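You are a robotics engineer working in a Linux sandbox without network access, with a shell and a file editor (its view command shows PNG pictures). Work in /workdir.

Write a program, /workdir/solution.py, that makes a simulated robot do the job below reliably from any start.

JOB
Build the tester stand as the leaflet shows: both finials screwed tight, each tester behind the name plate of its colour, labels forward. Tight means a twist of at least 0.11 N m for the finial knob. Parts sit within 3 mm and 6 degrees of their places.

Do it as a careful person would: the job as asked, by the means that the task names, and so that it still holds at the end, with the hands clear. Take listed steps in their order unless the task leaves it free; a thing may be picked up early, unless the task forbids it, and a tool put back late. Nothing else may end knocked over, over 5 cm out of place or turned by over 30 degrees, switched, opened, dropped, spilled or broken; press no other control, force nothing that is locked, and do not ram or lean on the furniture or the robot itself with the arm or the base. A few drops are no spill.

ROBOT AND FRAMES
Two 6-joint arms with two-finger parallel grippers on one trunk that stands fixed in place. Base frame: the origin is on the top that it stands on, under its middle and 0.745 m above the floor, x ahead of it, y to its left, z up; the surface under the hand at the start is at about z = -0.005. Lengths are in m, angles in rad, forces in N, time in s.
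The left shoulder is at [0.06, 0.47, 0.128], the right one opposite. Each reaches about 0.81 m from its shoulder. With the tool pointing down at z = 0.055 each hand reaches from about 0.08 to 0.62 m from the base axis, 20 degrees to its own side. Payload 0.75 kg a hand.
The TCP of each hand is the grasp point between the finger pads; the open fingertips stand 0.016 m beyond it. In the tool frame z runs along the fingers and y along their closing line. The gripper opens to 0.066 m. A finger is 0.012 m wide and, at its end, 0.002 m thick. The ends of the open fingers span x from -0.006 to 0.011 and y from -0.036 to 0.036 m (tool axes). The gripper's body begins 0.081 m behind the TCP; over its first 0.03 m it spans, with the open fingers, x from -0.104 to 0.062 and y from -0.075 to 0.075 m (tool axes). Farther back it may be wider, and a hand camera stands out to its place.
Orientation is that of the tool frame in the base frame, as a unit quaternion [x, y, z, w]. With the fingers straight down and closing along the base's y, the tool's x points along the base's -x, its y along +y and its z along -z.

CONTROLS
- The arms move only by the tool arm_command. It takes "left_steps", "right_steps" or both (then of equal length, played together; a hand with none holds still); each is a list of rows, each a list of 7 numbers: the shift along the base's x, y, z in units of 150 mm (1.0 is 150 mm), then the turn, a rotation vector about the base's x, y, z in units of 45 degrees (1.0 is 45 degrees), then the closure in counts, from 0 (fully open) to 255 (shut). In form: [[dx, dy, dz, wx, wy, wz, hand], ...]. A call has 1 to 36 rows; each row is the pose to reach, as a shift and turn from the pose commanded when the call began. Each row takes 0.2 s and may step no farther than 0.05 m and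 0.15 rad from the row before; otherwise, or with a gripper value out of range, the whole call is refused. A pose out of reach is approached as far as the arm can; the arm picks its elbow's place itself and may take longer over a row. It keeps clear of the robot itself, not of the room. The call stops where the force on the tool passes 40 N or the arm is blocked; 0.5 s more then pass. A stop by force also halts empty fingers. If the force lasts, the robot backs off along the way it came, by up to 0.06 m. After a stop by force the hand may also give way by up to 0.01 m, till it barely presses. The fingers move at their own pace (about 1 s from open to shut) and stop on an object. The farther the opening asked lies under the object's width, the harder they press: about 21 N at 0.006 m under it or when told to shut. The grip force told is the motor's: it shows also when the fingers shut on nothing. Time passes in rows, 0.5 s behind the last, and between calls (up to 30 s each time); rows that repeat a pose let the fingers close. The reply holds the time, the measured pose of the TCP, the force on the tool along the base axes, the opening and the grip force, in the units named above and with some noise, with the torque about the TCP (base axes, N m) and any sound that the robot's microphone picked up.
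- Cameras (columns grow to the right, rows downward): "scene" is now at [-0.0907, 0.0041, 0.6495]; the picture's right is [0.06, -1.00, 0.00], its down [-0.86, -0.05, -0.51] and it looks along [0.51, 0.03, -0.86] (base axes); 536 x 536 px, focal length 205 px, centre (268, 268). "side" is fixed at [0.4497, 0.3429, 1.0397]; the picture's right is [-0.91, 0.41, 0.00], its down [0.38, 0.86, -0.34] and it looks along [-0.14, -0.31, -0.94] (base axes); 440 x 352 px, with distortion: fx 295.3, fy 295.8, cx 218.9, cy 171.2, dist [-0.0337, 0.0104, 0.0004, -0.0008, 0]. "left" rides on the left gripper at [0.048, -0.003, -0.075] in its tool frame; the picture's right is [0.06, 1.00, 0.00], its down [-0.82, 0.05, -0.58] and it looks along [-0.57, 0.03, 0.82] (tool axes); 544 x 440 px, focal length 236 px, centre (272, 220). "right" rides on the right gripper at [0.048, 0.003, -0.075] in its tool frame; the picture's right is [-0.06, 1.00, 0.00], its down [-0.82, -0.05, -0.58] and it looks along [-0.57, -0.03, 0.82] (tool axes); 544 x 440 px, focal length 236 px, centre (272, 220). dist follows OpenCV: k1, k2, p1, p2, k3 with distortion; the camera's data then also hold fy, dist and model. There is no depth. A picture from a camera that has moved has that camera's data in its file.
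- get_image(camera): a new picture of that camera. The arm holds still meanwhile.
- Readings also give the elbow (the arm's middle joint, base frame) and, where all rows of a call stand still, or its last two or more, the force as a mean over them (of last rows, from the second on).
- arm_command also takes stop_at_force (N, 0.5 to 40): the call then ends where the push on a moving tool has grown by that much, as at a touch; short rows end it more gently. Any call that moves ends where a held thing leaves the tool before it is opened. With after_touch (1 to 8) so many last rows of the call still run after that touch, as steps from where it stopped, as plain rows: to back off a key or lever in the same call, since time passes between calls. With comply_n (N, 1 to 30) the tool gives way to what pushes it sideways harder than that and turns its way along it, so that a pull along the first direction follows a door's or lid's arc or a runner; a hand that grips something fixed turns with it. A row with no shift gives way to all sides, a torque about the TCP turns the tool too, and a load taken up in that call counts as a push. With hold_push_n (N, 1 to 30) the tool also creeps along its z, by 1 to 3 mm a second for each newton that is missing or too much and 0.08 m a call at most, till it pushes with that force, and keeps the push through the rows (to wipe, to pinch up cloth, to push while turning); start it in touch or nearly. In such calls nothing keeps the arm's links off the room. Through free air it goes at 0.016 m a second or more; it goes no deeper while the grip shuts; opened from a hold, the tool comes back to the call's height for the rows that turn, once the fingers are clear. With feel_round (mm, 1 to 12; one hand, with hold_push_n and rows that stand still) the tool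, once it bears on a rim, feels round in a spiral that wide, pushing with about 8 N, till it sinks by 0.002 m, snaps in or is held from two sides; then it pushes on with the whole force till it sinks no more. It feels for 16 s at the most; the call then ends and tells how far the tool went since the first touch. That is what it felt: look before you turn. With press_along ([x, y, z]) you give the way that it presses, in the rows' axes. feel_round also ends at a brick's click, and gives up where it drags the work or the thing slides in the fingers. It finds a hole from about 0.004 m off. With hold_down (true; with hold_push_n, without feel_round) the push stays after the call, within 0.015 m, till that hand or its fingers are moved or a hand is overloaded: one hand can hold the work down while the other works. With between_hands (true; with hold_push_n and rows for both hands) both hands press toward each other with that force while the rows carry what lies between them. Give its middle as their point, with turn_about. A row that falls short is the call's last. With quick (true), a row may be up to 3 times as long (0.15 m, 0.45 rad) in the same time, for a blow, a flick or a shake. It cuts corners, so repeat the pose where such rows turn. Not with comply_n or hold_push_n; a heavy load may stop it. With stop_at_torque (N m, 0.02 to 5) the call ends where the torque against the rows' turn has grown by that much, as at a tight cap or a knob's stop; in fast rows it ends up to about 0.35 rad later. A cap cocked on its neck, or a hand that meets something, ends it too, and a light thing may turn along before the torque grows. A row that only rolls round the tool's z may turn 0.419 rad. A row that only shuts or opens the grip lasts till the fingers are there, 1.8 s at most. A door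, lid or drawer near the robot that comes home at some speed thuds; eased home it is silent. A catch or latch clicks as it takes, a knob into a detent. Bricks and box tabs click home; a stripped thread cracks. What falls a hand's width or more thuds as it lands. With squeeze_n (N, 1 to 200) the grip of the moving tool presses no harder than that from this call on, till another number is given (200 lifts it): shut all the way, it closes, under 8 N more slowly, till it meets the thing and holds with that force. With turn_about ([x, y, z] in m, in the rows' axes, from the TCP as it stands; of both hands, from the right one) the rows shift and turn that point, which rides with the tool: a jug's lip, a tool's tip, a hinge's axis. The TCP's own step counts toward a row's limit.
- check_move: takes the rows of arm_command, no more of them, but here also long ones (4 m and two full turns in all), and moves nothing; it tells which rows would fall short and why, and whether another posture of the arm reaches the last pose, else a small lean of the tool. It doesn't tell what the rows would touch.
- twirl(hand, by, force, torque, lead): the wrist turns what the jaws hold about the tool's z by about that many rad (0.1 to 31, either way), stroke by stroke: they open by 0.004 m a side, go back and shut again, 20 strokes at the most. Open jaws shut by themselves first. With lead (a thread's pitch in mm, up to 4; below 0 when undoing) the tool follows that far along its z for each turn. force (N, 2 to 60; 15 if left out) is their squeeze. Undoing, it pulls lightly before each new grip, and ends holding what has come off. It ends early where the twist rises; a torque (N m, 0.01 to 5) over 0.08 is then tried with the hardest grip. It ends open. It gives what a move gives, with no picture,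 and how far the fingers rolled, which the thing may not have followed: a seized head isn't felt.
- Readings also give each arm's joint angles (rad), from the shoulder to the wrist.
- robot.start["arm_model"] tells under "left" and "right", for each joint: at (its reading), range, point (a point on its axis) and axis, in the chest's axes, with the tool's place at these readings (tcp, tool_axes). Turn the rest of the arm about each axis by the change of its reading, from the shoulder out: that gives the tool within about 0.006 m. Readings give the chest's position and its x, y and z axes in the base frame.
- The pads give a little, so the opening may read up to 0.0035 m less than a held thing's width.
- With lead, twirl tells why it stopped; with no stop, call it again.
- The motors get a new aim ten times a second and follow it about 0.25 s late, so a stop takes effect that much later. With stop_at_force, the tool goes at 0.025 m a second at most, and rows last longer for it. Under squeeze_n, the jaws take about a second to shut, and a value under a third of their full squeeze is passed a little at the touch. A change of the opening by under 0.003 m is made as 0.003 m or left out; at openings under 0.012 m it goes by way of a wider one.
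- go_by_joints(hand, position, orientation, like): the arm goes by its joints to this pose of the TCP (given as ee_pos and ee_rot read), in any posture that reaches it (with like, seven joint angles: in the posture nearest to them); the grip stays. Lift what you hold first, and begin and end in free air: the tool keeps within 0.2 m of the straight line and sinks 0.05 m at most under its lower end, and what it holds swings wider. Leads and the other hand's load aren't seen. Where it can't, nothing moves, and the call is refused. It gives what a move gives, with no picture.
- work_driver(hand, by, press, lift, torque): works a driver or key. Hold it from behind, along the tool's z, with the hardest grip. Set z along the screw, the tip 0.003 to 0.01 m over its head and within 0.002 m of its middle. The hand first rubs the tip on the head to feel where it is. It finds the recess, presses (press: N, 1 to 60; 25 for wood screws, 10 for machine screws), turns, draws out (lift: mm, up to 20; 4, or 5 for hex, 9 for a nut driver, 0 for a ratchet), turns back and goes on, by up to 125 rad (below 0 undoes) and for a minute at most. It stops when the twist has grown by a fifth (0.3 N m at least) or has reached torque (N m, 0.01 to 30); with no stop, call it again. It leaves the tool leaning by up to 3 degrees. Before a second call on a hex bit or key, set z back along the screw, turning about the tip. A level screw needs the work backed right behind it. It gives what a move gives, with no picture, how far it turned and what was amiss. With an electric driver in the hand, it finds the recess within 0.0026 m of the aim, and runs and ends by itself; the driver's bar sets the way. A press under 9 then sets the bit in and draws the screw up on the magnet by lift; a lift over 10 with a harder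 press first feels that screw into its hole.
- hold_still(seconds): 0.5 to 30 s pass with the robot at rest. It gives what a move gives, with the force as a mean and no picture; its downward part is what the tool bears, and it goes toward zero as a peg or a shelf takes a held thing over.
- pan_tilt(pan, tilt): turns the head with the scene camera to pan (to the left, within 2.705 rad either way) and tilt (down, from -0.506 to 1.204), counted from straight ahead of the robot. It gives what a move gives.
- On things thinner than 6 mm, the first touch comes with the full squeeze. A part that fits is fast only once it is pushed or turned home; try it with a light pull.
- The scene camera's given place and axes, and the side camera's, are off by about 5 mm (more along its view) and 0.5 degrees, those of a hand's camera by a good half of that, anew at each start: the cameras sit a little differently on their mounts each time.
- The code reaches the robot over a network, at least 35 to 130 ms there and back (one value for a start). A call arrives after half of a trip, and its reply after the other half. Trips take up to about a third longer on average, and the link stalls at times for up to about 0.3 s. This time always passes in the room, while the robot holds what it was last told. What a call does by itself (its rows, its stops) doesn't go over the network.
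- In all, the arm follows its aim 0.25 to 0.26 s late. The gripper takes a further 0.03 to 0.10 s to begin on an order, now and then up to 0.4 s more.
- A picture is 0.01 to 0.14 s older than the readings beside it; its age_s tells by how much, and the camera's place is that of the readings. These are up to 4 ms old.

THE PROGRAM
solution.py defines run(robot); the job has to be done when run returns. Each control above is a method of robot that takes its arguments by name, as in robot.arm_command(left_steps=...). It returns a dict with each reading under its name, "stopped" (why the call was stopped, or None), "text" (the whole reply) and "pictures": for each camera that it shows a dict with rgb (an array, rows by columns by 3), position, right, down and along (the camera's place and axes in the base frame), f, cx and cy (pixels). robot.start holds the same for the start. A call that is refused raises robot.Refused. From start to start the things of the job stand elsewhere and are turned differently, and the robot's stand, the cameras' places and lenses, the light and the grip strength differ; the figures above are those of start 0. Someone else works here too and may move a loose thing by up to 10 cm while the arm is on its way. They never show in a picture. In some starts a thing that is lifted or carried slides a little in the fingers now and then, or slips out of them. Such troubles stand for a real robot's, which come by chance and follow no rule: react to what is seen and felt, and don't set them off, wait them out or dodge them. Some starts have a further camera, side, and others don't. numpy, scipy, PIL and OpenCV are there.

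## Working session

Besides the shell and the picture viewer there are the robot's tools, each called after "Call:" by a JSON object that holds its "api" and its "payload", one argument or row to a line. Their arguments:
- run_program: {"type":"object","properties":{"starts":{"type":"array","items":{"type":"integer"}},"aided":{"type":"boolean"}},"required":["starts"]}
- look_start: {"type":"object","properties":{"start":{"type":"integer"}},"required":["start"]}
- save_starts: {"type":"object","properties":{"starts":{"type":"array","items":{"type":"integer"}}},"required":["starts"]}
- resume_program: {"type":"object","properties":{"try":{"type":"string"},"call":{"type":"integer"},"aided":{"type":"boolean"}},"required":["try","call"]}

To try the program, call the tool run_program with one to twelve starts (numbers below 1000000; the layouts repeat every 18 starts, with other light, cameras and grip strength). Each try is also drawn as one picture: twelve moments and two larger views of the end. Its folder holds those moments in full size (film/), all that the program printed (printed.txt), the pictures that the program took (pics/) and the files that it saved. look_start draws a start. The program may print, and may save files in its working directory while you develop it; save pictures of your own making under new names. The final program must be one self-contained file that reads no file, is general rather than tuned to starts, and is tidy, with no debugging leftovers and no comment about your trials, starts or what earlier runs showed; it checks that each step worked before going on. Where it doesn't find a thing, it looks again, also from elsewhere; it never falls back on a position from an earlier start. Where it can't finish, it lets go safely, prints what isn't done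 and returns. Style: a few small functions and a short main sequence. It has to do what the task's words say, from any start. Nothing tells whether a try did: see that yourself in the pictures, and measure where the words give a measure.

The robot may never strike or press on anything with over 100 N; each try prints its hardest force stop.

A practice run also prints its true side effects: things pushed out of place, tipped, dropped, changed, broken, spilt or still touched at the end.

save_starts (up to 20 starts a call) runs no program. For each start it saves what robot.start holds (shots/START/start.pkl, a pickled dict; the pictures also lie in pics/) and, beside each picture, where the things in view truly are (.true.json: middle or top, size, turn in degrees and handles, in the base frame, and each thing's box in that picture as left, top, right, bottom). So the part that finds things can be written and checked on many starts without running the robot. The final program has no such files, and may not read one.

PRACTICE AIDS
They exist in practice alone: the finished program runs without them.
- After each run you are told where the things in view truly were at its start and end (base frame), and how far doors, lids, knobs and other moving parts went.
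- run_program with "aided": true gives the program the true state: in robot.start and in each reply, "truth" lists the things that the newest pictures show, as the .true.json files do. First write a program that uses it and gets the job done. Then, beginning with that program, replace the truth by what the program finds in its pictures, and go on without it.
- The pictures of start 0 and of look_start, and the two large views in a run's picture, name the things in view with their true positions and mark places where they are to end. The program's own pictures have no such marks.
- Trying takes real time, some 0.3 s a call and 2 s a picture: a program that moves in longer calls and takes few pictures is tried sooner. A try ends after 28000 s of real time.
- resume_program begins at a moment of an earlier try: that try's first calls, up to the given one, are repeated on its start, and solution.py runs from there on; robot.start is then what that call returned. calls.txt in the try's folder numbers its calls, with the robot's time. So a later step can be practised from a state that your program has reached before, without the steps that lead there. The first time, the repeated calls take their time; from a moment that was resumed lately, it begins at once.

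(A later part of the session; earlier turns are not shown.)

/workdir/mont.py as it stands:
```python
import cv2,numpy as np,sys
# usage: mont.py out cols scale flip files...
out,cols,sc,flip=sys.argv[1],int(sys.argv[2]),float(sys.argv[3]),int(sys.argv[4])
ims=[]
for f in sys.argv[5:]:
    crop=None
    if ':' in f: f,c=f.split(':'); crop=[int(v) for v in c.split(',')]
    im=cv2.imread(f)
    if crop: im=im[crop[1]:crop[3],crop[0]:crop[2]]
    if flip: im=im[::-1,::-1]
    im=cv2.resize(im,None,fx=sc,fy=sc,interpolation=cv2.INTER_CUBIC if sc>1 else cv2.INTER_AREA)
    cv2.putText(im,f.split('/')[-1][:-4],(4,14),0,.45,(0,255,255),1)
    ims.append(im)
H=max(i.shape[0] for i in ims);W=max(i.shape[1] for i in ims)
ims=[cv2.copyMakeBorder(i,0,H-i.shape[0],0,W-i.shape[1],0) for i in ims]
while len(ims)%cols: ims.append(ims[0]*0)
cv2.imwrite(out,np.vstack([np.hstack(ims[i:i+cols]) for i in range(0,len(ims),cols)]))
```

View /workdir/v/a.png

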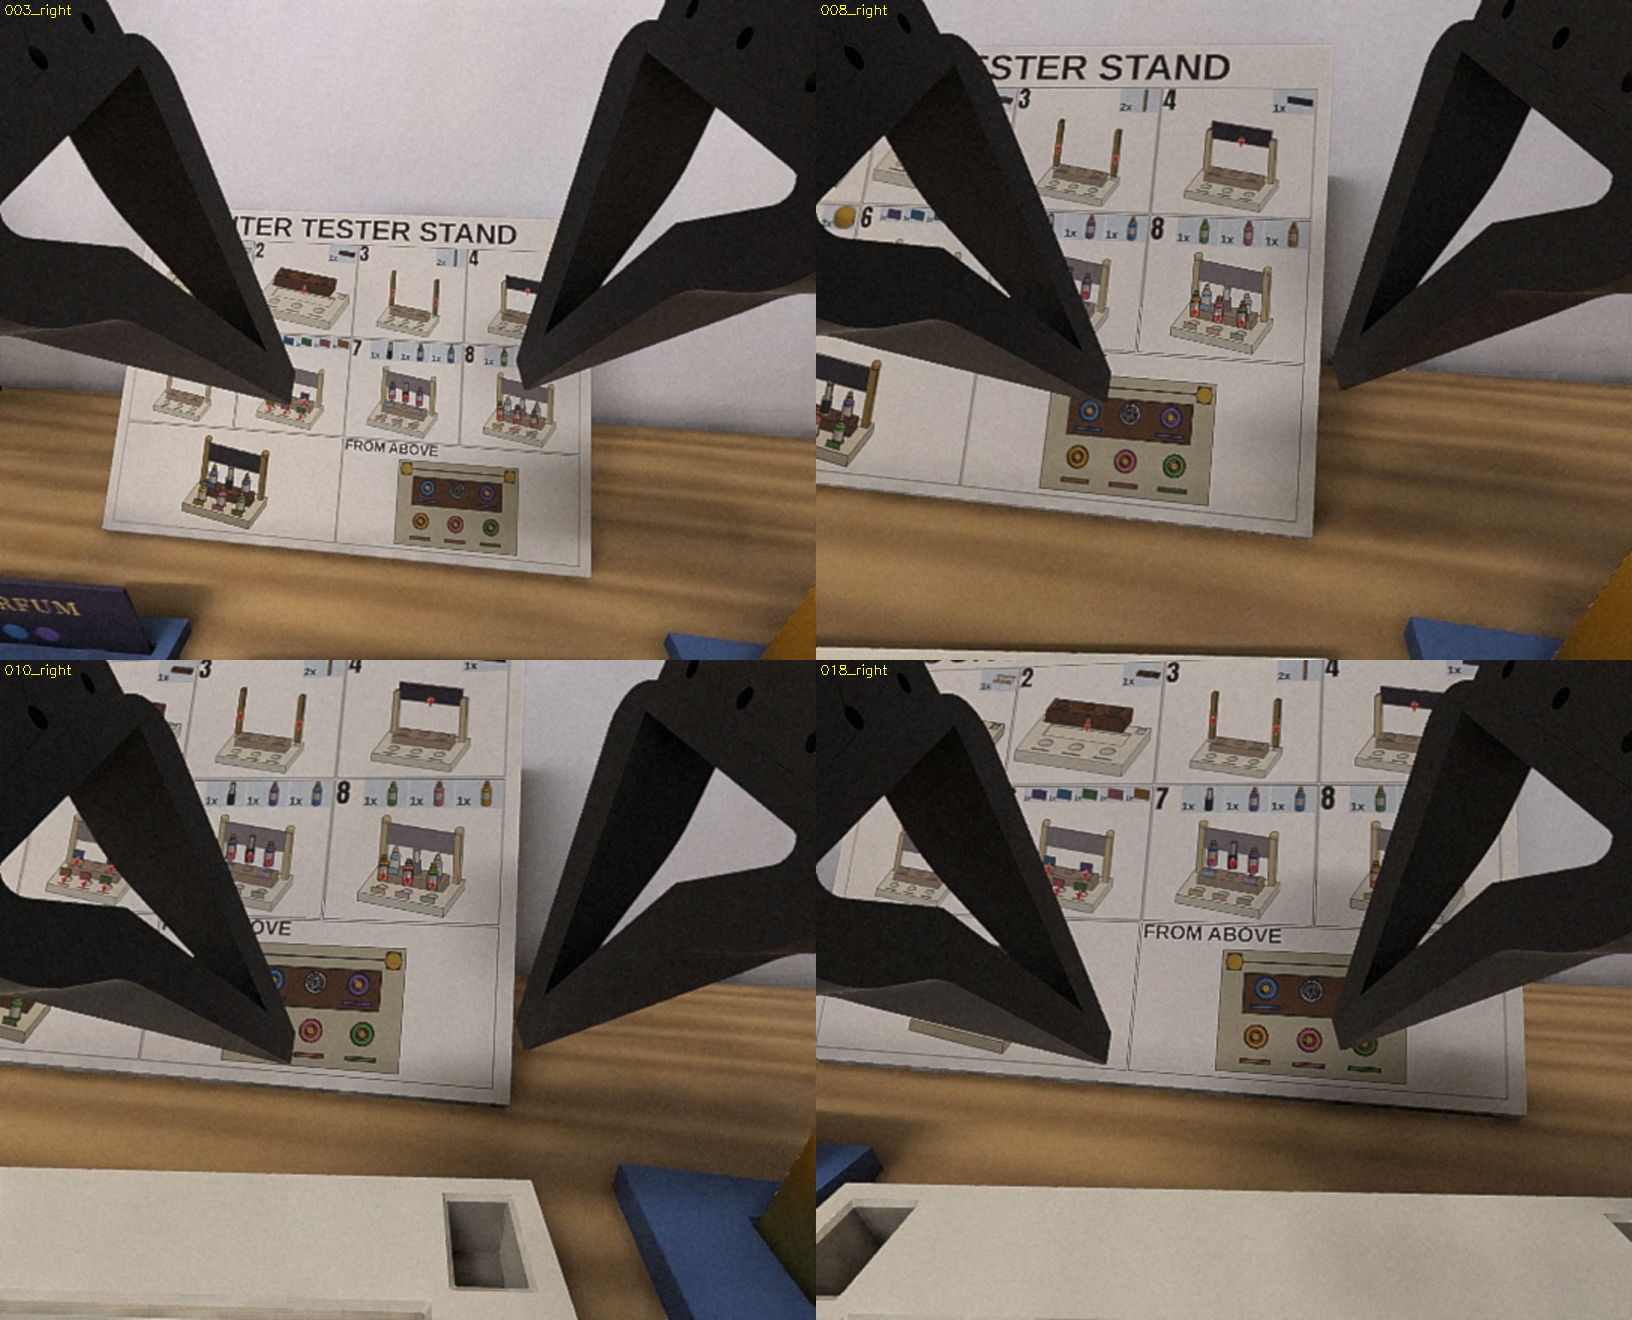

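```bash
cd /workdir
cat > kin.py <<'E'
import numpy as np
from scipy.spatial.transform import Rotation as Rot
J6=[0,1,3,4,5,6]
def rv(w): 
    return Rot.from_rotvec(w).as_matrix()
def lg(R): return Rot.from_matrix(R).as_rotvec()
class Kin:
    def __init__(s,start,side):
        m=start['arm_model'][side]; c=np.array([0,0,0.128])
        s.at=np.array(m['at'])[J6]; s.lim=np.array(m['range'])[J6]
        s.pt=np.array(m['point'])[J6]+c; s.ax=np.array(m['axis'])[J6]; s.ax/=np.linalg.norm(s.ax,axis=1)[:,None]
        s.tcp=np.array(m['tcp'])+c; s.R0=Rot.from_matrix(np.array(m['tool_axes']).T).as_matrix()
    def fk(s,q,jac=False):
        R=np.eye(3);t=np.zeros(3);A=[];P=[]
        for a,p,d in zip(s.ax,s.pt,q-s.at):
            A.append(R@a);P.append(R@p+t)
            r=rv(a*d); t=t+R@(p-r@p); R=R@r
        p=R@s.tcp+t
        if jac:
            A=np.array(A);P=np.array(P)
            return p,R@s.R0,np.vstack([np.cross(A,p-P).T,A.T])
        return p,R@s.R0
    def ik(s,p,R,q):
        q=q.copy()
        for i in range(60):
            p1,R1,J=s.fk(q,True); e=np.r_[p-p1,lg(R@R1.T)]
            if np.abs(e).max()<1e-6: return q
            d=np.linalg.solve(J.T@J+1e-7*np.eye(6),J.T@e); q+=d*min(1,0.3/np.abs(d).max())
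        return None
E
python3 -c "
import pickle,numpy as np
from kin import *
np.set_printoptions(precision=4,suppress=True,linewidth=150)
for n in (0,1,2):
  s=pickle.load(open(f'shots/{n}/start.pkl','rb'))
  for side in('left','right'):
    k=Kin(s,side); q=np.array(s[side+'_joint angles'])[J6]
    p,R=k.fk(q); print(side,(p-s[side+'_ee_pos'])*1000,np.degrees(lg(R@Rot.from_quat(s[side+'_ee_rot']).as_matrix().T)))
    if n==0:
      q0=np.array([0,0,np.pi/2,0,0,0]);p,R,J=k.fk(q0,True);print(p,R,J,sep='\n')
for n in range(18):
  s=pickle.load(open(f'shots/{n}/start.pkl','rb'))
  out=[]
  for side in('left','right'):
    c=s['pictures'][side];R=Rot.from_quat(s[side+'_ee_rot']).as_matrix()
    out+=[R.T@(c['position']-s[side+'_ee_pos']),(R.T@c['along']).round(2),c['f']]
  c=s['pictures']['scene']
  print(n,*out,c['position'],c['f'],c['rgb'].shape[:2],'side' in s['pictures'], 'dist' in c)
s=pickle.load(open(f'shots/1/start.pkl','rb'));c=s['pictures']['scene']
for u,v,z in((329,288,0.01),(380,272,0.02)):
    d=c['along']+c['right']*(u-c['cx'])/c['f']+c['down']*(v-c['cy'])/c['f'];print(c['position']+d*(z-c['position'][2])/d[2])
"
```

```text
left [ 0.0856 -0.3354 -0.3678] [-0.0223  0.0287  0.0546]
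[0.6193 0.47   0.428 ]
[[ 0.0008 -0.0001  1.    ]
 [-0.001   1.      0.0001]
 [-1.     -0.001   0.0008]]
[[-0.      0.3    -0.     -0.      0.     -0.    ]
 [-0.5593 -0.      0.     -0.     -0.      0.0001]
 [-0.     -0.5593 -0.4998  0.     -0.1997  0.    ]
 [ 0.      0.      0.     -1.      0.     -1.    ]
 [ 0.      1.      1.     -0.      1.     -0.0001]
 [-1.      0.      0.     -0.     -0.0001 -0.0001]]
right [-0.2849  0.0412  0.2454] [ 0.1006 -0.047   0.0164]
[ 0.6193 -0.47    0.428 ]
[[ 0.0008 -0.      1.    ]
 [ 0.0007  1.      0.    ]
 [-1.      0.0007  0.0008]]
[[-0.      0.3    -0.0001  0.      0.      0.    ]
 [ 0.5593  0.     -0.     -0.0001 -0.     -0.0001]
 [ 0.     -0.5593 -0.4998  0.     -0.1998 -0.    ]
 [ 0.     -0.     -0.      1.     -0.      1.    ]
 [ 0.      1.      1.      0.0001  1.      0.    ]
 [ 1.      0.     -0.     -0.0001 -0.0001 -0.    ]]
left [-0.1073  0.0487  0.5342] [-0.0034 -0.0279  0.0248]
right [-0.1465 -0.1216  0.2725] [ 0.0297 -0.0069  0.0642]
left [ 0.1342 -0.0099 -0.4308] [-0.018   0.0409  0.0298]
right [-0.0454  0.2541 -0.301 ] [-0.068  -0.0339  0.008 ]
0 [ 0.0473 -0.0036 -0.076 ] [-0.57  0.03  0.82] 236.1 [ 0.0483  0.0026 -0.0763] [-0.57 -0.03  0.82] 236.1 [-0.0907  0.0041  0.6495] 205.0 (536, 536) True False
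1 [ 0.0472 -0.0035 -0.076 ] [-0.57  0.03  0.82] 236.1 [ 0.0484  0.0022 -0.0763] [-0.57 -0.03  0.82] 236.1 [-0.0918 -0.0123  0.6494] 215.1 (536, 536) True False
2 [ 0.0468 -0.0034 -0.0751] [-0.57  0.03  0.82] 236.1 [ 0.0486  0.0026 -0.0761] [-0.57 -0.04  0.82] 236.1 [-0.0826 -0.0089  0.6596] 206.5 (536, 536) True False
3 [ 0.0472 -0.0036 -0.0759] [-0.57  0.03  0.82] 236.1 [ 0.0483  0.0028 -0.0761] [-0.57 -0.03  0.82] 236.1 [-0.0777  0.0024  0.6616] 239.6 (536, 536) True False
4 [ 0.0474 -0.0037 -0.0759] [-0.58  0.03  0.82] 236.1 [ 0.0486  0.0027 -0.0762] [-0.57 -0.03  0.82] 236.1 [-0.0877  0.0031  0.6526] 241.2 (536, 536) True False
5 [ 0.0471 -0.0034 -0.0758] [-0.57  0.03  0.82] 236.1 [ 0.0487  0.0024 -0.0762] [-0.57 -0.03  0.82] 236.1 [-0.0819 -0.0053  0.66  ] 218.9 (536, 536) True False
6 [ 0.0471 -0.0036 -0.0758] [-0.57  0.04  0.82] 236.1 [ 0.0487  0.0027 -0.076 ] [-0.57 -0.04  0.82] 236.1 [-0.0886 -0.004   0.6516] 208.9 (536, 536) True False
7 [ 0.0473 -0.0036 -0.0758] [-0.57  0.03  0.82] 236.1 [ 0.0487  0.0029 -0.076 ] [-0.57 -0.03  0.82] 236.1 [-0.083  -0.0086  0.6589] 231.7 (536, 536) True False
8 [ 0.0471 -0.0034 -0.0758] [-0.58  0.04  0.82] 236.1 [ 0.0486  0.0026 -0.076 ] [-0.58 -0.03  0.82] 236.1 [-0.0827  0.0015  0.6588] 250.4 (536, 536) True False
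9 [ 0.0471 -0.0034 -0.076 ] [-0.57  0.03  0.82] 236.1 [ 0.0483  0.0027 -0.0764] [-0.57 -0.04  0.82] 236.1 [-0.0893 -0.0071  0.6512] 225.1 (536, 536) True False
10 [ 0.0476 -0.0037 -0.0757] [-0.57  0.03  0.82] 236.1 [ 0.0486  0.0025 -0.0758] [-0.58 -0.04  0.82] 236.1 [-0.0819 -0.0025  0.6598] 245.9 (536, 536) True False
11 [ 0.0472 -0.0036 -0.0758] [-0.57  0.03  0.82] 236.1 [ 0.0484  0.0028 -0.0761] [-0.57 -0.04  0.82] 236.1 [-0.0802 -0.0023  0.6623] 238.2 (536, 536) True False
12 [ 0.0473 -0.0033 -0.0756] [-0.57  0.04  0.82] 236.1 [ 0.0486  0.0029 -0.0763] [-0.57 -0.03  0.82] 236.1 [-0.0846 -0.0084  0.6568] 276.7 (536, 536) True False
13 [ 0.0475 -0.0032 -0.0757] [-0.57  0.03  0.82] 236.1 [ 0.0485  0.0026 -0.0761] [-0.57 -0.03  0.82] 236.1 [-0.0931  0.0005  0.647 ] 222.5 (536, 536) True False
14 [ 0.0473 -0.0037 -0.0758] [-0.57  0.03  0.82] 236.1 [ 0.0483  0.0025 -0.0761] [-0.57 -0.04  0.82] 236.1 [-0.0833 -0.0002  0.6579] 261.4 (536, 536) True False
15 [ 0.0472 -0.0033 -0.076 ] [-0.57  0.03  0.82] 236.1 [ 0.0486  0.0025 -0.0762] [-0.57 -0.04  0.82] 236.1 [-0.081  -0.0001  0.6609] 218.0 (536, 536) True False
16 [ 0.0469 -0.0033 -0.0756] [-0.57  0.03  0.82] 236.1 [ 0.0484  0.0025 -0.0762] [-0.57 -0.03  0.82] 236.1 [-0.0822  0.0055  0.6595] 265.5 (536, 536) True False
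17 [ 0.0472 -0.0033 -0.076 ] [-0.57  0.03  0.82] 236.1 [ 0.0484  0.0025 -0.0763] [-0.57 -0.03  0.82] 236.1 [-0.0758 -0.0013  0.669 ] 221.5 (536, 536) True False
[ 0.1721 -0.2634  0.01  ]
[ 0.1943 -0.4476  0.02  ]
```

```bash
cd /workdir; cat > lib0.py <<'E'
import numpy as np, cv2, pickle
from scipy.spatial.transform import Rotation as Rot
DOWN=np.array([[-1,0,0],[0,1,0],[0,0,-1.]])
def Rz(a): return Rot.from_rotvec([0,0,a]).as_matrix()
def Ry(a): return Rot.from_rotvec([0,a,0]).as_matrix()
def Rx(a): return Rot.from_rotvec([a,0,0]).as_matrix()
LOG=[]
def save(): pickle.dump(LOG,open('log.pkl','wb'))
class Arm:
    def __init__(s,robot,side):
        s.robot=robot; s.side=side; s.r=robot.start
        s.p=np.array(s.r[side+'_ee_pos']); s.R=Rot.from_quat(s.r[side+'_ee_rot']).as_matrix(); s.g=0
    def pos(s): return np.array(s.r[s.side+'_ee_pos'])
    def rot(s): return Rot.from_quat(s.r[s.side+'_ee_rot']).as_matrix()
    def go(s,p=None,R=None,g=None,step=0.04,hold=1,**kw):
        p=s.p if p is None else np.array(p,float); R=s.R if R is None else R
        if g is not None: s.g=g
        d=p-s.p; w=Rot.from_matrix(R@s.R.T).as_rotvec()
        n=max(1,int(np.ceil(max(np.linalg.norm(d)/step,np.linalg.norm(w)/0.14))))
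        rows=[[*(d*min(i,n)/n/0.15),*(w*min(i,n)/n/(np.pi/4)),s.g] for i in range(1,n+1+hold)]
        rows=[[float(v) for v in r] for r in rows]
        s.r=s.robot.arm_command(**{s.side+'_steps':rows},**kw)
        s.p=p;s.R=R
        LOG.append(dict(kind='move',side=s.side,p=p,R=R,r=s.r))
        extra=[l for l in s.r['text'].split('\n') if not l.startswith(('time','left_','right_','chest','head'))and 'joints allow' not in l]
        if extra or s.r['stopped']: print(len(LOG),s.side,p,extra,s.r['stopped'])
        return s.r
    def pic(s,tag=''):
        r=s.robot.get_image(camera=s.side)
        LOG.append(dict(kind='pic',side=s.side,tag=tag,r=s.r,pic=r['pictures'][s.side],truth=r.get('truth')))
    def look(s,t,R,d,tag=''):
        # target d beyond the TCP along a ray that is clear of the fingers
        c=np.array([0.048,0,-0.076]); ray=np.array([-0.33,0,0.94])
        s.go(np.array(t)-R@(c+ray*d),R); s.pic(tag)
E
cat lib0.py > solution.py; cat >> solution.py <<'E'
def run(robot):
  try:
    L=Arm(robot,'left');R=Arm(robot,'right')
    T=lambda yaw,tilt: Rz(np.radians(yaw))@Ry(-np.radians(tilt))@DOWN
    LOG.append(dict(kind='start',r=robot.start))
    post=[0.427,-0.319,0.185]
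    R.look(post,T(0,-15),0.13,'post')
    R.look(post,T(0,20),0.13,'post')
    R.look(post,T(45,25),0.13,'post')
    R.look(post,T(85,10),0.135,'post')
    R.go(R.p+[0,0,0.03],T(0,0))
    R.look(post,T(-80,10),0.135,'post')
    R.go([0.33,-0.3,0.27],T(0,0))
    R.go([0.27,-0.25,0.22],T(45,0))
    f=[0.172,-0.263,0.005]
    R.look(f,T(60,0),0.2,'fin');R.look(f,T(60,-10),0.13,'fin');R.look(f,T(110,25),0.13,'fin')
    R.look(f,T(150,35),0.13,'fin')
    R.go([0.2,-0.28,0.16],T(60,0))
    f=[0.194,-0.448,0.015]
    R.go([0.22,-0.42,0.16],T(0,-10))
    R.look(f,T(0,-20),0.15,'fin')
    R.go([0.24,-0.42,0.18],T(0,0))
    t=[0.283,-0.323,0.06]
    R.look(t,T(45,0),0.17,'tester')
    R.look(t,T(45,25),0.16,'tester')
    R.go([0.3,-0.3,0.27],T(20,0))
    R.look([0.416,-0.414,0.09],T(0,0),0.23,'cup')
    R.go([0.3,-0.25,0.27],T(20,0))
    pl=[0.344,-0.106,0.023]
    for yaw,tilt,d in ((0,0,0.3),(0,-10,0.2),(0,20,0.2),(45,0,0.2),(90,-5,0.22),(90,25,0.22),(135,0,0.22),(170,0,0.22),(90,0,0.15),(0,-10,0.14),(-45,-10,0.2),(-45,10,0.3),(30,30,0.3)):
        R.look(pl,T(yaw,tilt),d,'plinth')
    for g in (60,120,180,220,255):
        R.go(g=g,hold=5);R.pic('grip')
    R.go([0.25,-0.4,0.3],T(0,0),g=0)
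    ri=[0.372,0.178,0.04]
    L.look(ri,T(0,-10),0.25,'riser');L.look(ri,T(0,-10),0.15,'riser');L.look(ri,T(0,25),0.15,'riser');L.look(ri,T(-60,0),0.16,'riser')
    L.look([0.444,0.175,0.05],T(0,35),0.16,'header')
    L.go([0.3,0.18,0.15],T(0,0))
    L.look([0.231,0.143,0.015],T(0,0),0.13,'plate');L.look([0.231,0.143,0.015],T(0,30),0.13,'plate')
    L.go([0.3,0.1,0.15],T(0,0))
    for yaw,tilt,d in ((-60,10,0.25),(-90,15,0.2),(-45,30,0.2),(-120,20,0.25),(-70,35,0.3)):
        L.look(pl,T(yaw,tilt),d,'plinth')
    for g in (60,120,180,220,255):
        L.go(g=g,hold=5);L.pic('grip')
    L.go([0.3,0.1,0.15],T(0,0))
    # friction data
    for ax in range(3):
        for sg in (1,-1):
            for i in range(10):
                L.go(L.p+np.eye(3)[ax]*sg*0.003)
    for ax in range(3):
        for sg in (1,-1):
            for i in range(6):
                L.go(R=Rot.from_rotvec(np.eye(3)[ax]*sg*0.01).as_matrix()@L.R)
  finally: save()
E
```

```text
(no output)
```

Call:
{"api": "run_program", "payload": {
  "starts": [1],
  "aided": true
}}

```text
start 1: the program ran to its end; ended at 230 s after 204 calls; force stops 0; side effects: none; picture: runs/004_start1/film.png
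truly, at the start (base frame, m): display plinth middle [0.344, -0.106, 0.007], turned -88.0 degrees; riser middle [0.372, 0.178, 0.023], turned -92.0 degrees; display post middle [0.427, -0.319, 0.094], turned -95.0 degrees; display post middle [0.414, -0.468, 0.094], turned -95.0 degrees; header card middle [0.444, 0.175, 0.031], turned -92.0 degrees; name plate middle [0.295, 0.108, 0.009], turned -92.0 degrees; tester middle [0.294, -0.414, 0.049], turned 174.0 degrees; name plate middle [0.231, 0.143, 0.009], turned -92.0 degrees; tester middle [0.34, -0.297, 0.049], turned 92.0 degrees; name plate middle [0.3, 0.252, 0.009], turned -92.0 degrees; tester middle [0.339, -0.461, 0.049], turned -85.0 degrees; name plate middle [0.234, 0.223, 0.009], turned -92.0 degrees; tester middle [0.346, -0.386, 0.049], turned -125.0 degrees; name plate middle [0.297, 0.18, 0.009], turned -92.0 degrees; tester middle [0.283, -0.323, 0.049], turned -38.0 degrees; blotter cup middle [0.416, -0.414, 0.052], turned 144.0 degrees
truly, at the end (base frame, m): display plinth middle [0.344, -0.106, 0.007], turned -88.0 degrees; riser middle [0.372, 0.178, 0.023], turned -92.0 degrees; display post middle [0.427, -0.319, 0.094], turned -95.0 degrees; display post middle [0.414, -0.468, 0.094], turned -95.0 degrees; header card middle [0.444, 0.175, 0.031], turned -92.0 degrees; name plate middle [0.295, 0.108, 0.009], turned -92.0 degrees; tester middle [0.294, -0.414, 0.049], turned 174.0 degrees; name plate middle [0.231, 0.143, 0.009], turned -92.0 degrees; tester middle [0.34, -0.297, 0.049], turned 92.0 degrees; name plate middle [0.3, 0.252, 0.009], turned -92.0 degrees; tester middle [0.339, -0.461, 0.049], turned -85.0 degrees; name plate middle [0.234, 0.223, 0.009], turned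 -92.0 degrees; tester middle [0.346, -0.386, 0.049], turned -125.0 degrees; name plate middle [0.297, 0.18, 0.009], turned -92.0 degrees; tester middle [0.283, -0.323, 0.049], turned -38.0 degrees; blotter cup middle [0.416, -0.414, 0.052], turned 144.0 degrees
95 left [ 0.3874003  -0.03082848  0.16061143] ['left hand out of reach, approached as far as the arm can: row 10 (row 10: the arm is stretched; short by 0.003 m and 0.035 rad)'] None
```

```bash
cd /workdir; ls -la runs/004_start1/ ; df -h /workdir | tail -1; P=runs/004_start1/pics; F=($(ls $P/*.png | grep -v 000_)); echo ${#F[@]}; python3 mont.py v/a.png 3 1.0 1 ${F[@]:0:12}
```

```text
total 38224
drwxr-xr-x 4 agent agent     4096 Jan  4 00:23 .
drwxr-xr-x 5 agent agent     4096 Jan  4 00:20 ..
-rw-r--r-- 1 agent agent     4603 Jan  1  1970 calls.txt
drwxr-xr-x 2 agent agent     4096 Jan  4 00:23 film
-rw-r--r-- 1 agent agent  1048582 Jan  1  1970 film.png
-rw-r--r-- 1 agent agent 38049123 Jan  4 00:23 log.pkl
drwxr-xr-x 2 agent agent     4096 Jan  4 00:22 pics
-rw-r--r-- 1 agent agent      183 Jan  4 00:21 printed.txt
-rw-r--r-- 1 agent agent     4281 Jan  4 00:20 solution.py
/dev/vda        252G  1.5G   80G   2% /
48
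```

View /workdir/v/a.png

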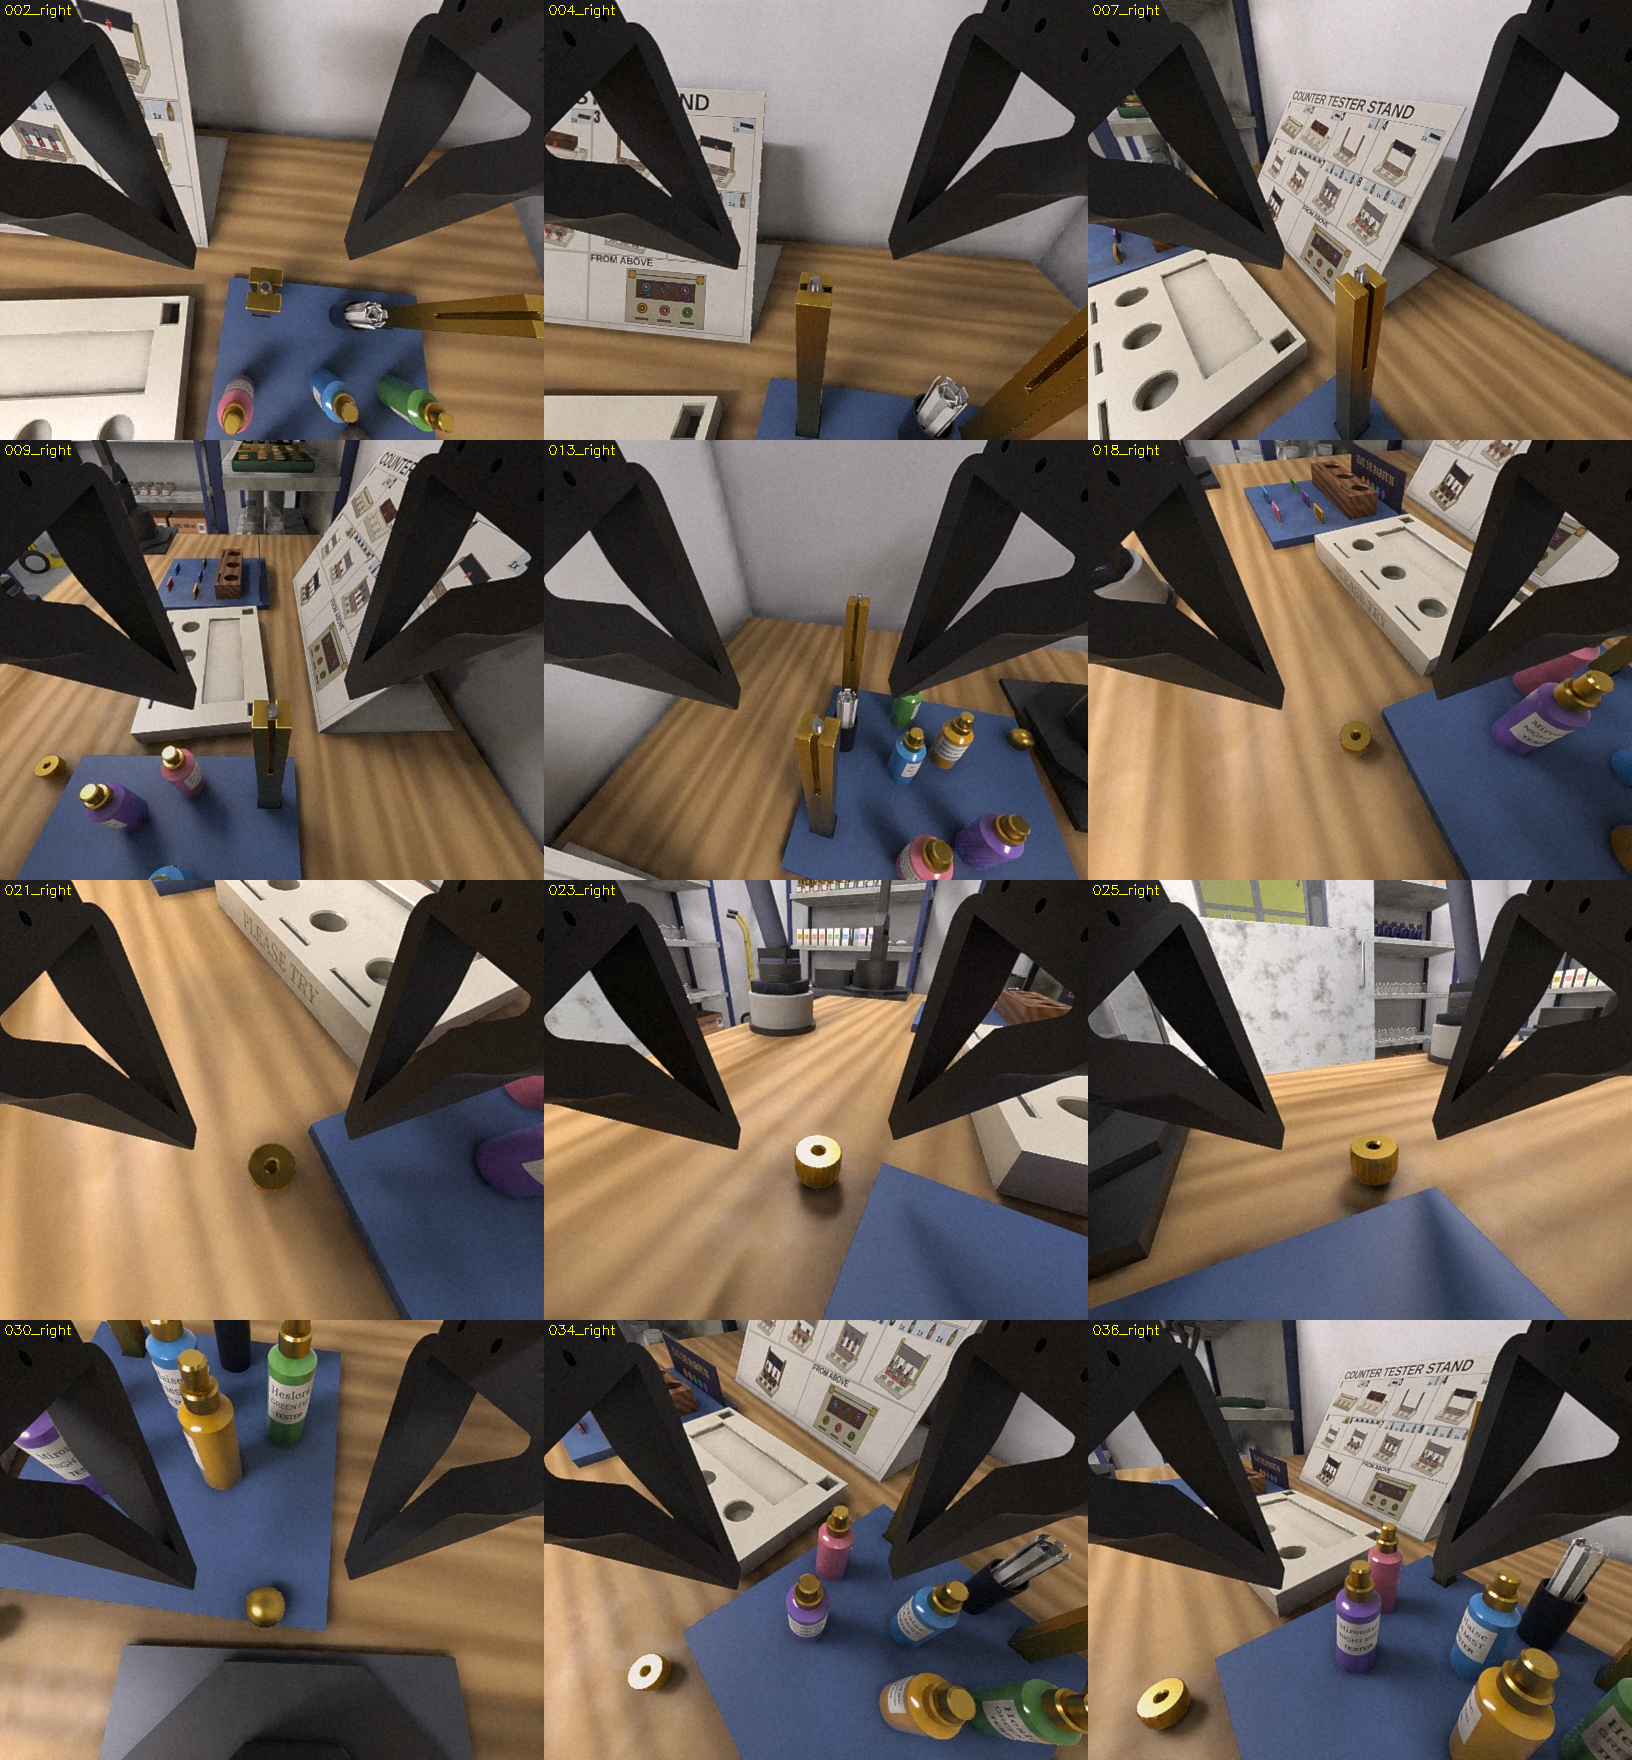

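```bash
cd /workdir; P=runs/004_start1/pics; F=($(ls $P/*.png | grep -v 000_)); python3 mont.py v/a.png 3 1.0 1 ${F[13]} ${F[14]} ${F[22]} ${F[27]} ${F[30]} ${F[@]:31:7}
```

```text
(no output)
```

View /workdir/v/a.png

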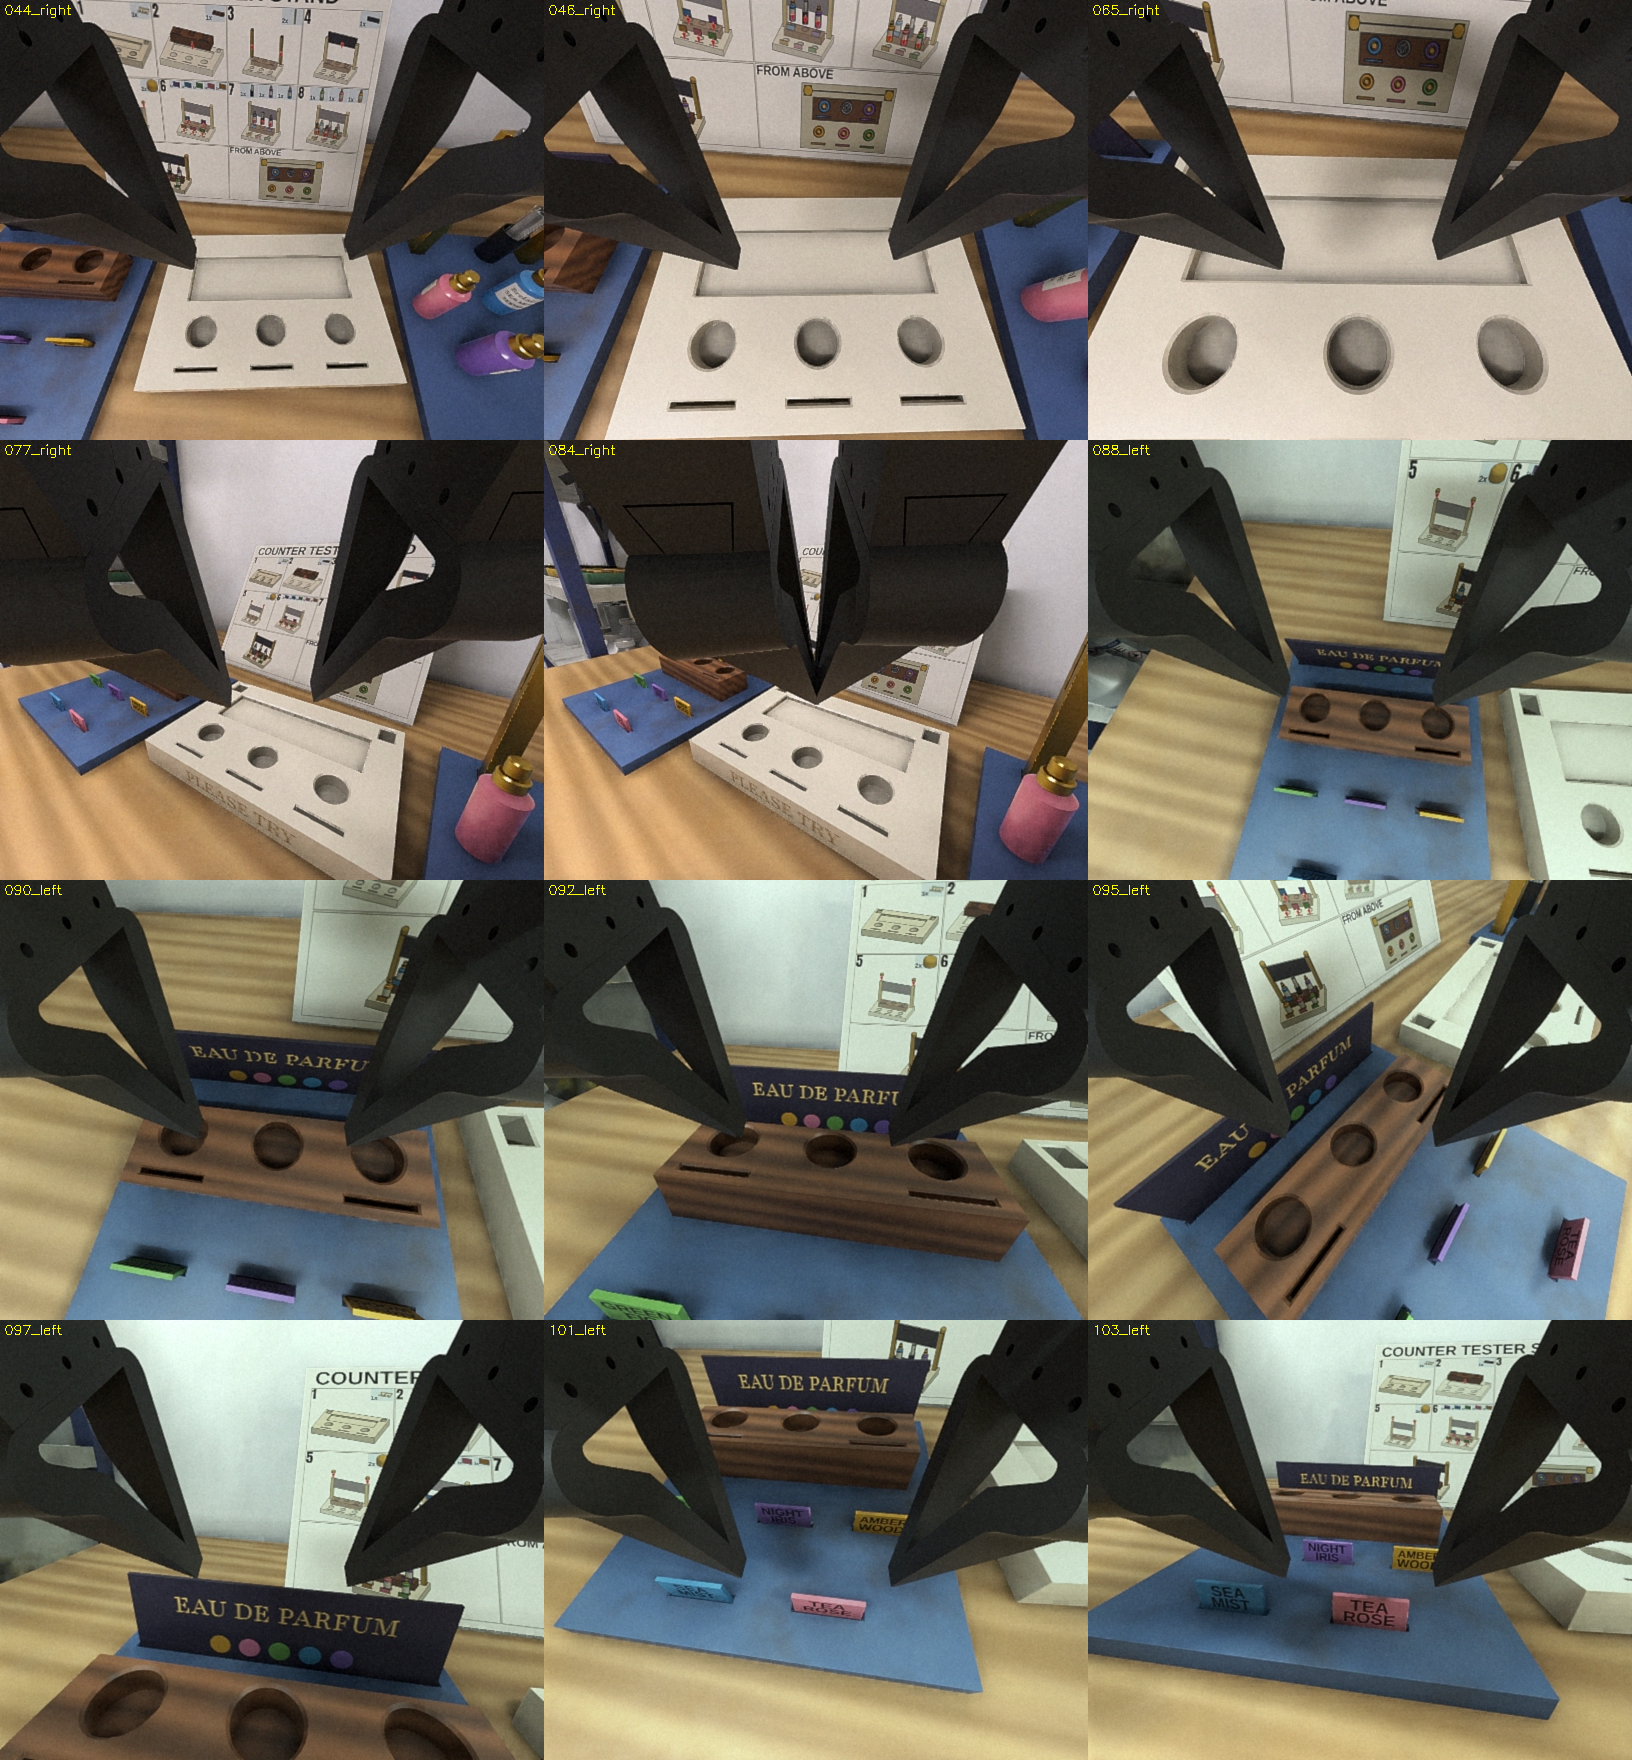

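```bash
cd /workdir; cat > meas.py <<'E'
import numpy as np,cv2,pickle
from scipy.spatial.transform import Rotation as Rot
from scipy.ndimage import map_coordinates
from scipy.optimize import least_squares
np.set_printoptions(precision=4,suppress=True,linewidth=150)
LOG=pickle.load(open('runs/004_start1/log.pkl','rb'))
PICS=[e for e in LOG if e['kind']=='pic']
K=np.array([[236.1,0,271.5],[0,236.1,219.5],[0,0,1]])
def proj(x,P):
    Q=P@Rot.from_rotvec(x[:3]).as_matrix().T+x[3:6]
    return Q[:,:2]/Q[:,2:]*236.1+K[:2,2]
def rect(cx,cy,w,h,z,n=10):
    c=np.array([[-w,-h],[w,-h],[w,h],[-w,h]])/2+[cx,cy];P=[];T=[]
    for i in range(4):
        a,b=c[i],c[(i+1)%4]
        for s in np.linspace(.1,.9,n): P.append([*(a+(b-a)*s),z]);T.append([*((b-a)/np.linalg.norm(b-a)),0])
    return np.array(P),np.array(T)
def search(im,x,P,T,r):
    u=proj(x,P);t=proj(x,P+T*1e-4)-u;t/=np.linalg.norm(t,axis=1)[:,None];n=t[:,::-1]*[1,-1]
    s=np.arange(-r-1,r+1.01,.25);pts=u[:,None]+n[:,None]*s[None,:,None]
    pr=sum(cv2.remap(im,(pts+k*t[:,None]).astype('f4'),None,cv2.INTER_CUBIC) for k in(-1,0,1))/3
    g=np.linalg.norm(pr[:,4:]-pr[:,:-4],axis=2);k=g.argmax(1)
    ok=(pr.max(2).min(1)>-1)&(u>3).all(1)&(u<[540,436]).all(1)
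    return u+n*s[2:-2][k][:,None],n,ok
def fit(im,x,P,T,rs=(6,3,2)):
    im=cv2.GaussianBlur(im.astype('f4'),(0,0),.7)
    for r in rs:
        e,n,ok=search(im,x,P,T,r)
        x=least_squares(lambda x:((proj(x,P)-e)*n).sum(1)[ok],x,loss='cauchy',f_scale=r/6).x
    return x
def ortho(im,x,w,h,z,s=5000):
    X,Y=np.meshgrid(np.arange(-w,w,1/s),np.arange(h,-h,-1/s))
    u=proj(x,np.c_[X.ravel(),Y.ravel(),X.ravel()*0+z]).reshape(*X.shape,2)
    o=cv2.remap(im,u.astype('f4'),None,cv2.INTER_CUBIC)[:,:,::-1].copy()
    for a in range(-130,131,10):
        for b in range(-90,91,10): cv2.circle(o,(int(round((a/1000+w)*s)),int(round((h-b/1000)*s))),1 if a%50 or b%50 else 3,(0,0,255),-1)
    return o
def pnp(P,uv):
    uv=np.array([543,439.])-np.array(uv,float)
    _,r,t=cv2.solvePnP(np.array(P,float),uv,K,None);return np.r_[r.ravel(),t.ravel()]
if __name__=='__main__':
    im=PICS[13]['pic']['rgb']
    x=pnp([[-.13,-.088,0],[.13,-.088,0],[.13,.088,0],[-.13,.088,0]],[(134,391),(406,383),(362,233),(176,236)])
    x=fit(im,x,*rect(0,0,.26,.176,0,40));print(x)
    a=ortho(im,x,.135,.092,0)
    im=PICS[32]['pic']['rgb']
    x=pnp([[-.095,-.028,0],[.095,-.028,0],[.095,.028,0],[-.095,.028,0]],[(120,299),(440,344),(428,250),(147,222)])
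    x=fit(im,x,*rect(0,0,.19,.056,0,40));print(x)
    b=ortho(im,x,.135,.035,0)
    cv2.imwrite('v/a.png',np.vstack([a,cv2.convertScaleAbs(b,alpha=1.6)]))
E
python3 meas.py
```

```text
[-0.0271 -2.9471 -1.0096  0.0015 -0.0903  0.2776]
[-0.189   2.9983  0.6441 -0.0024 -0.0356  0.1499]
```

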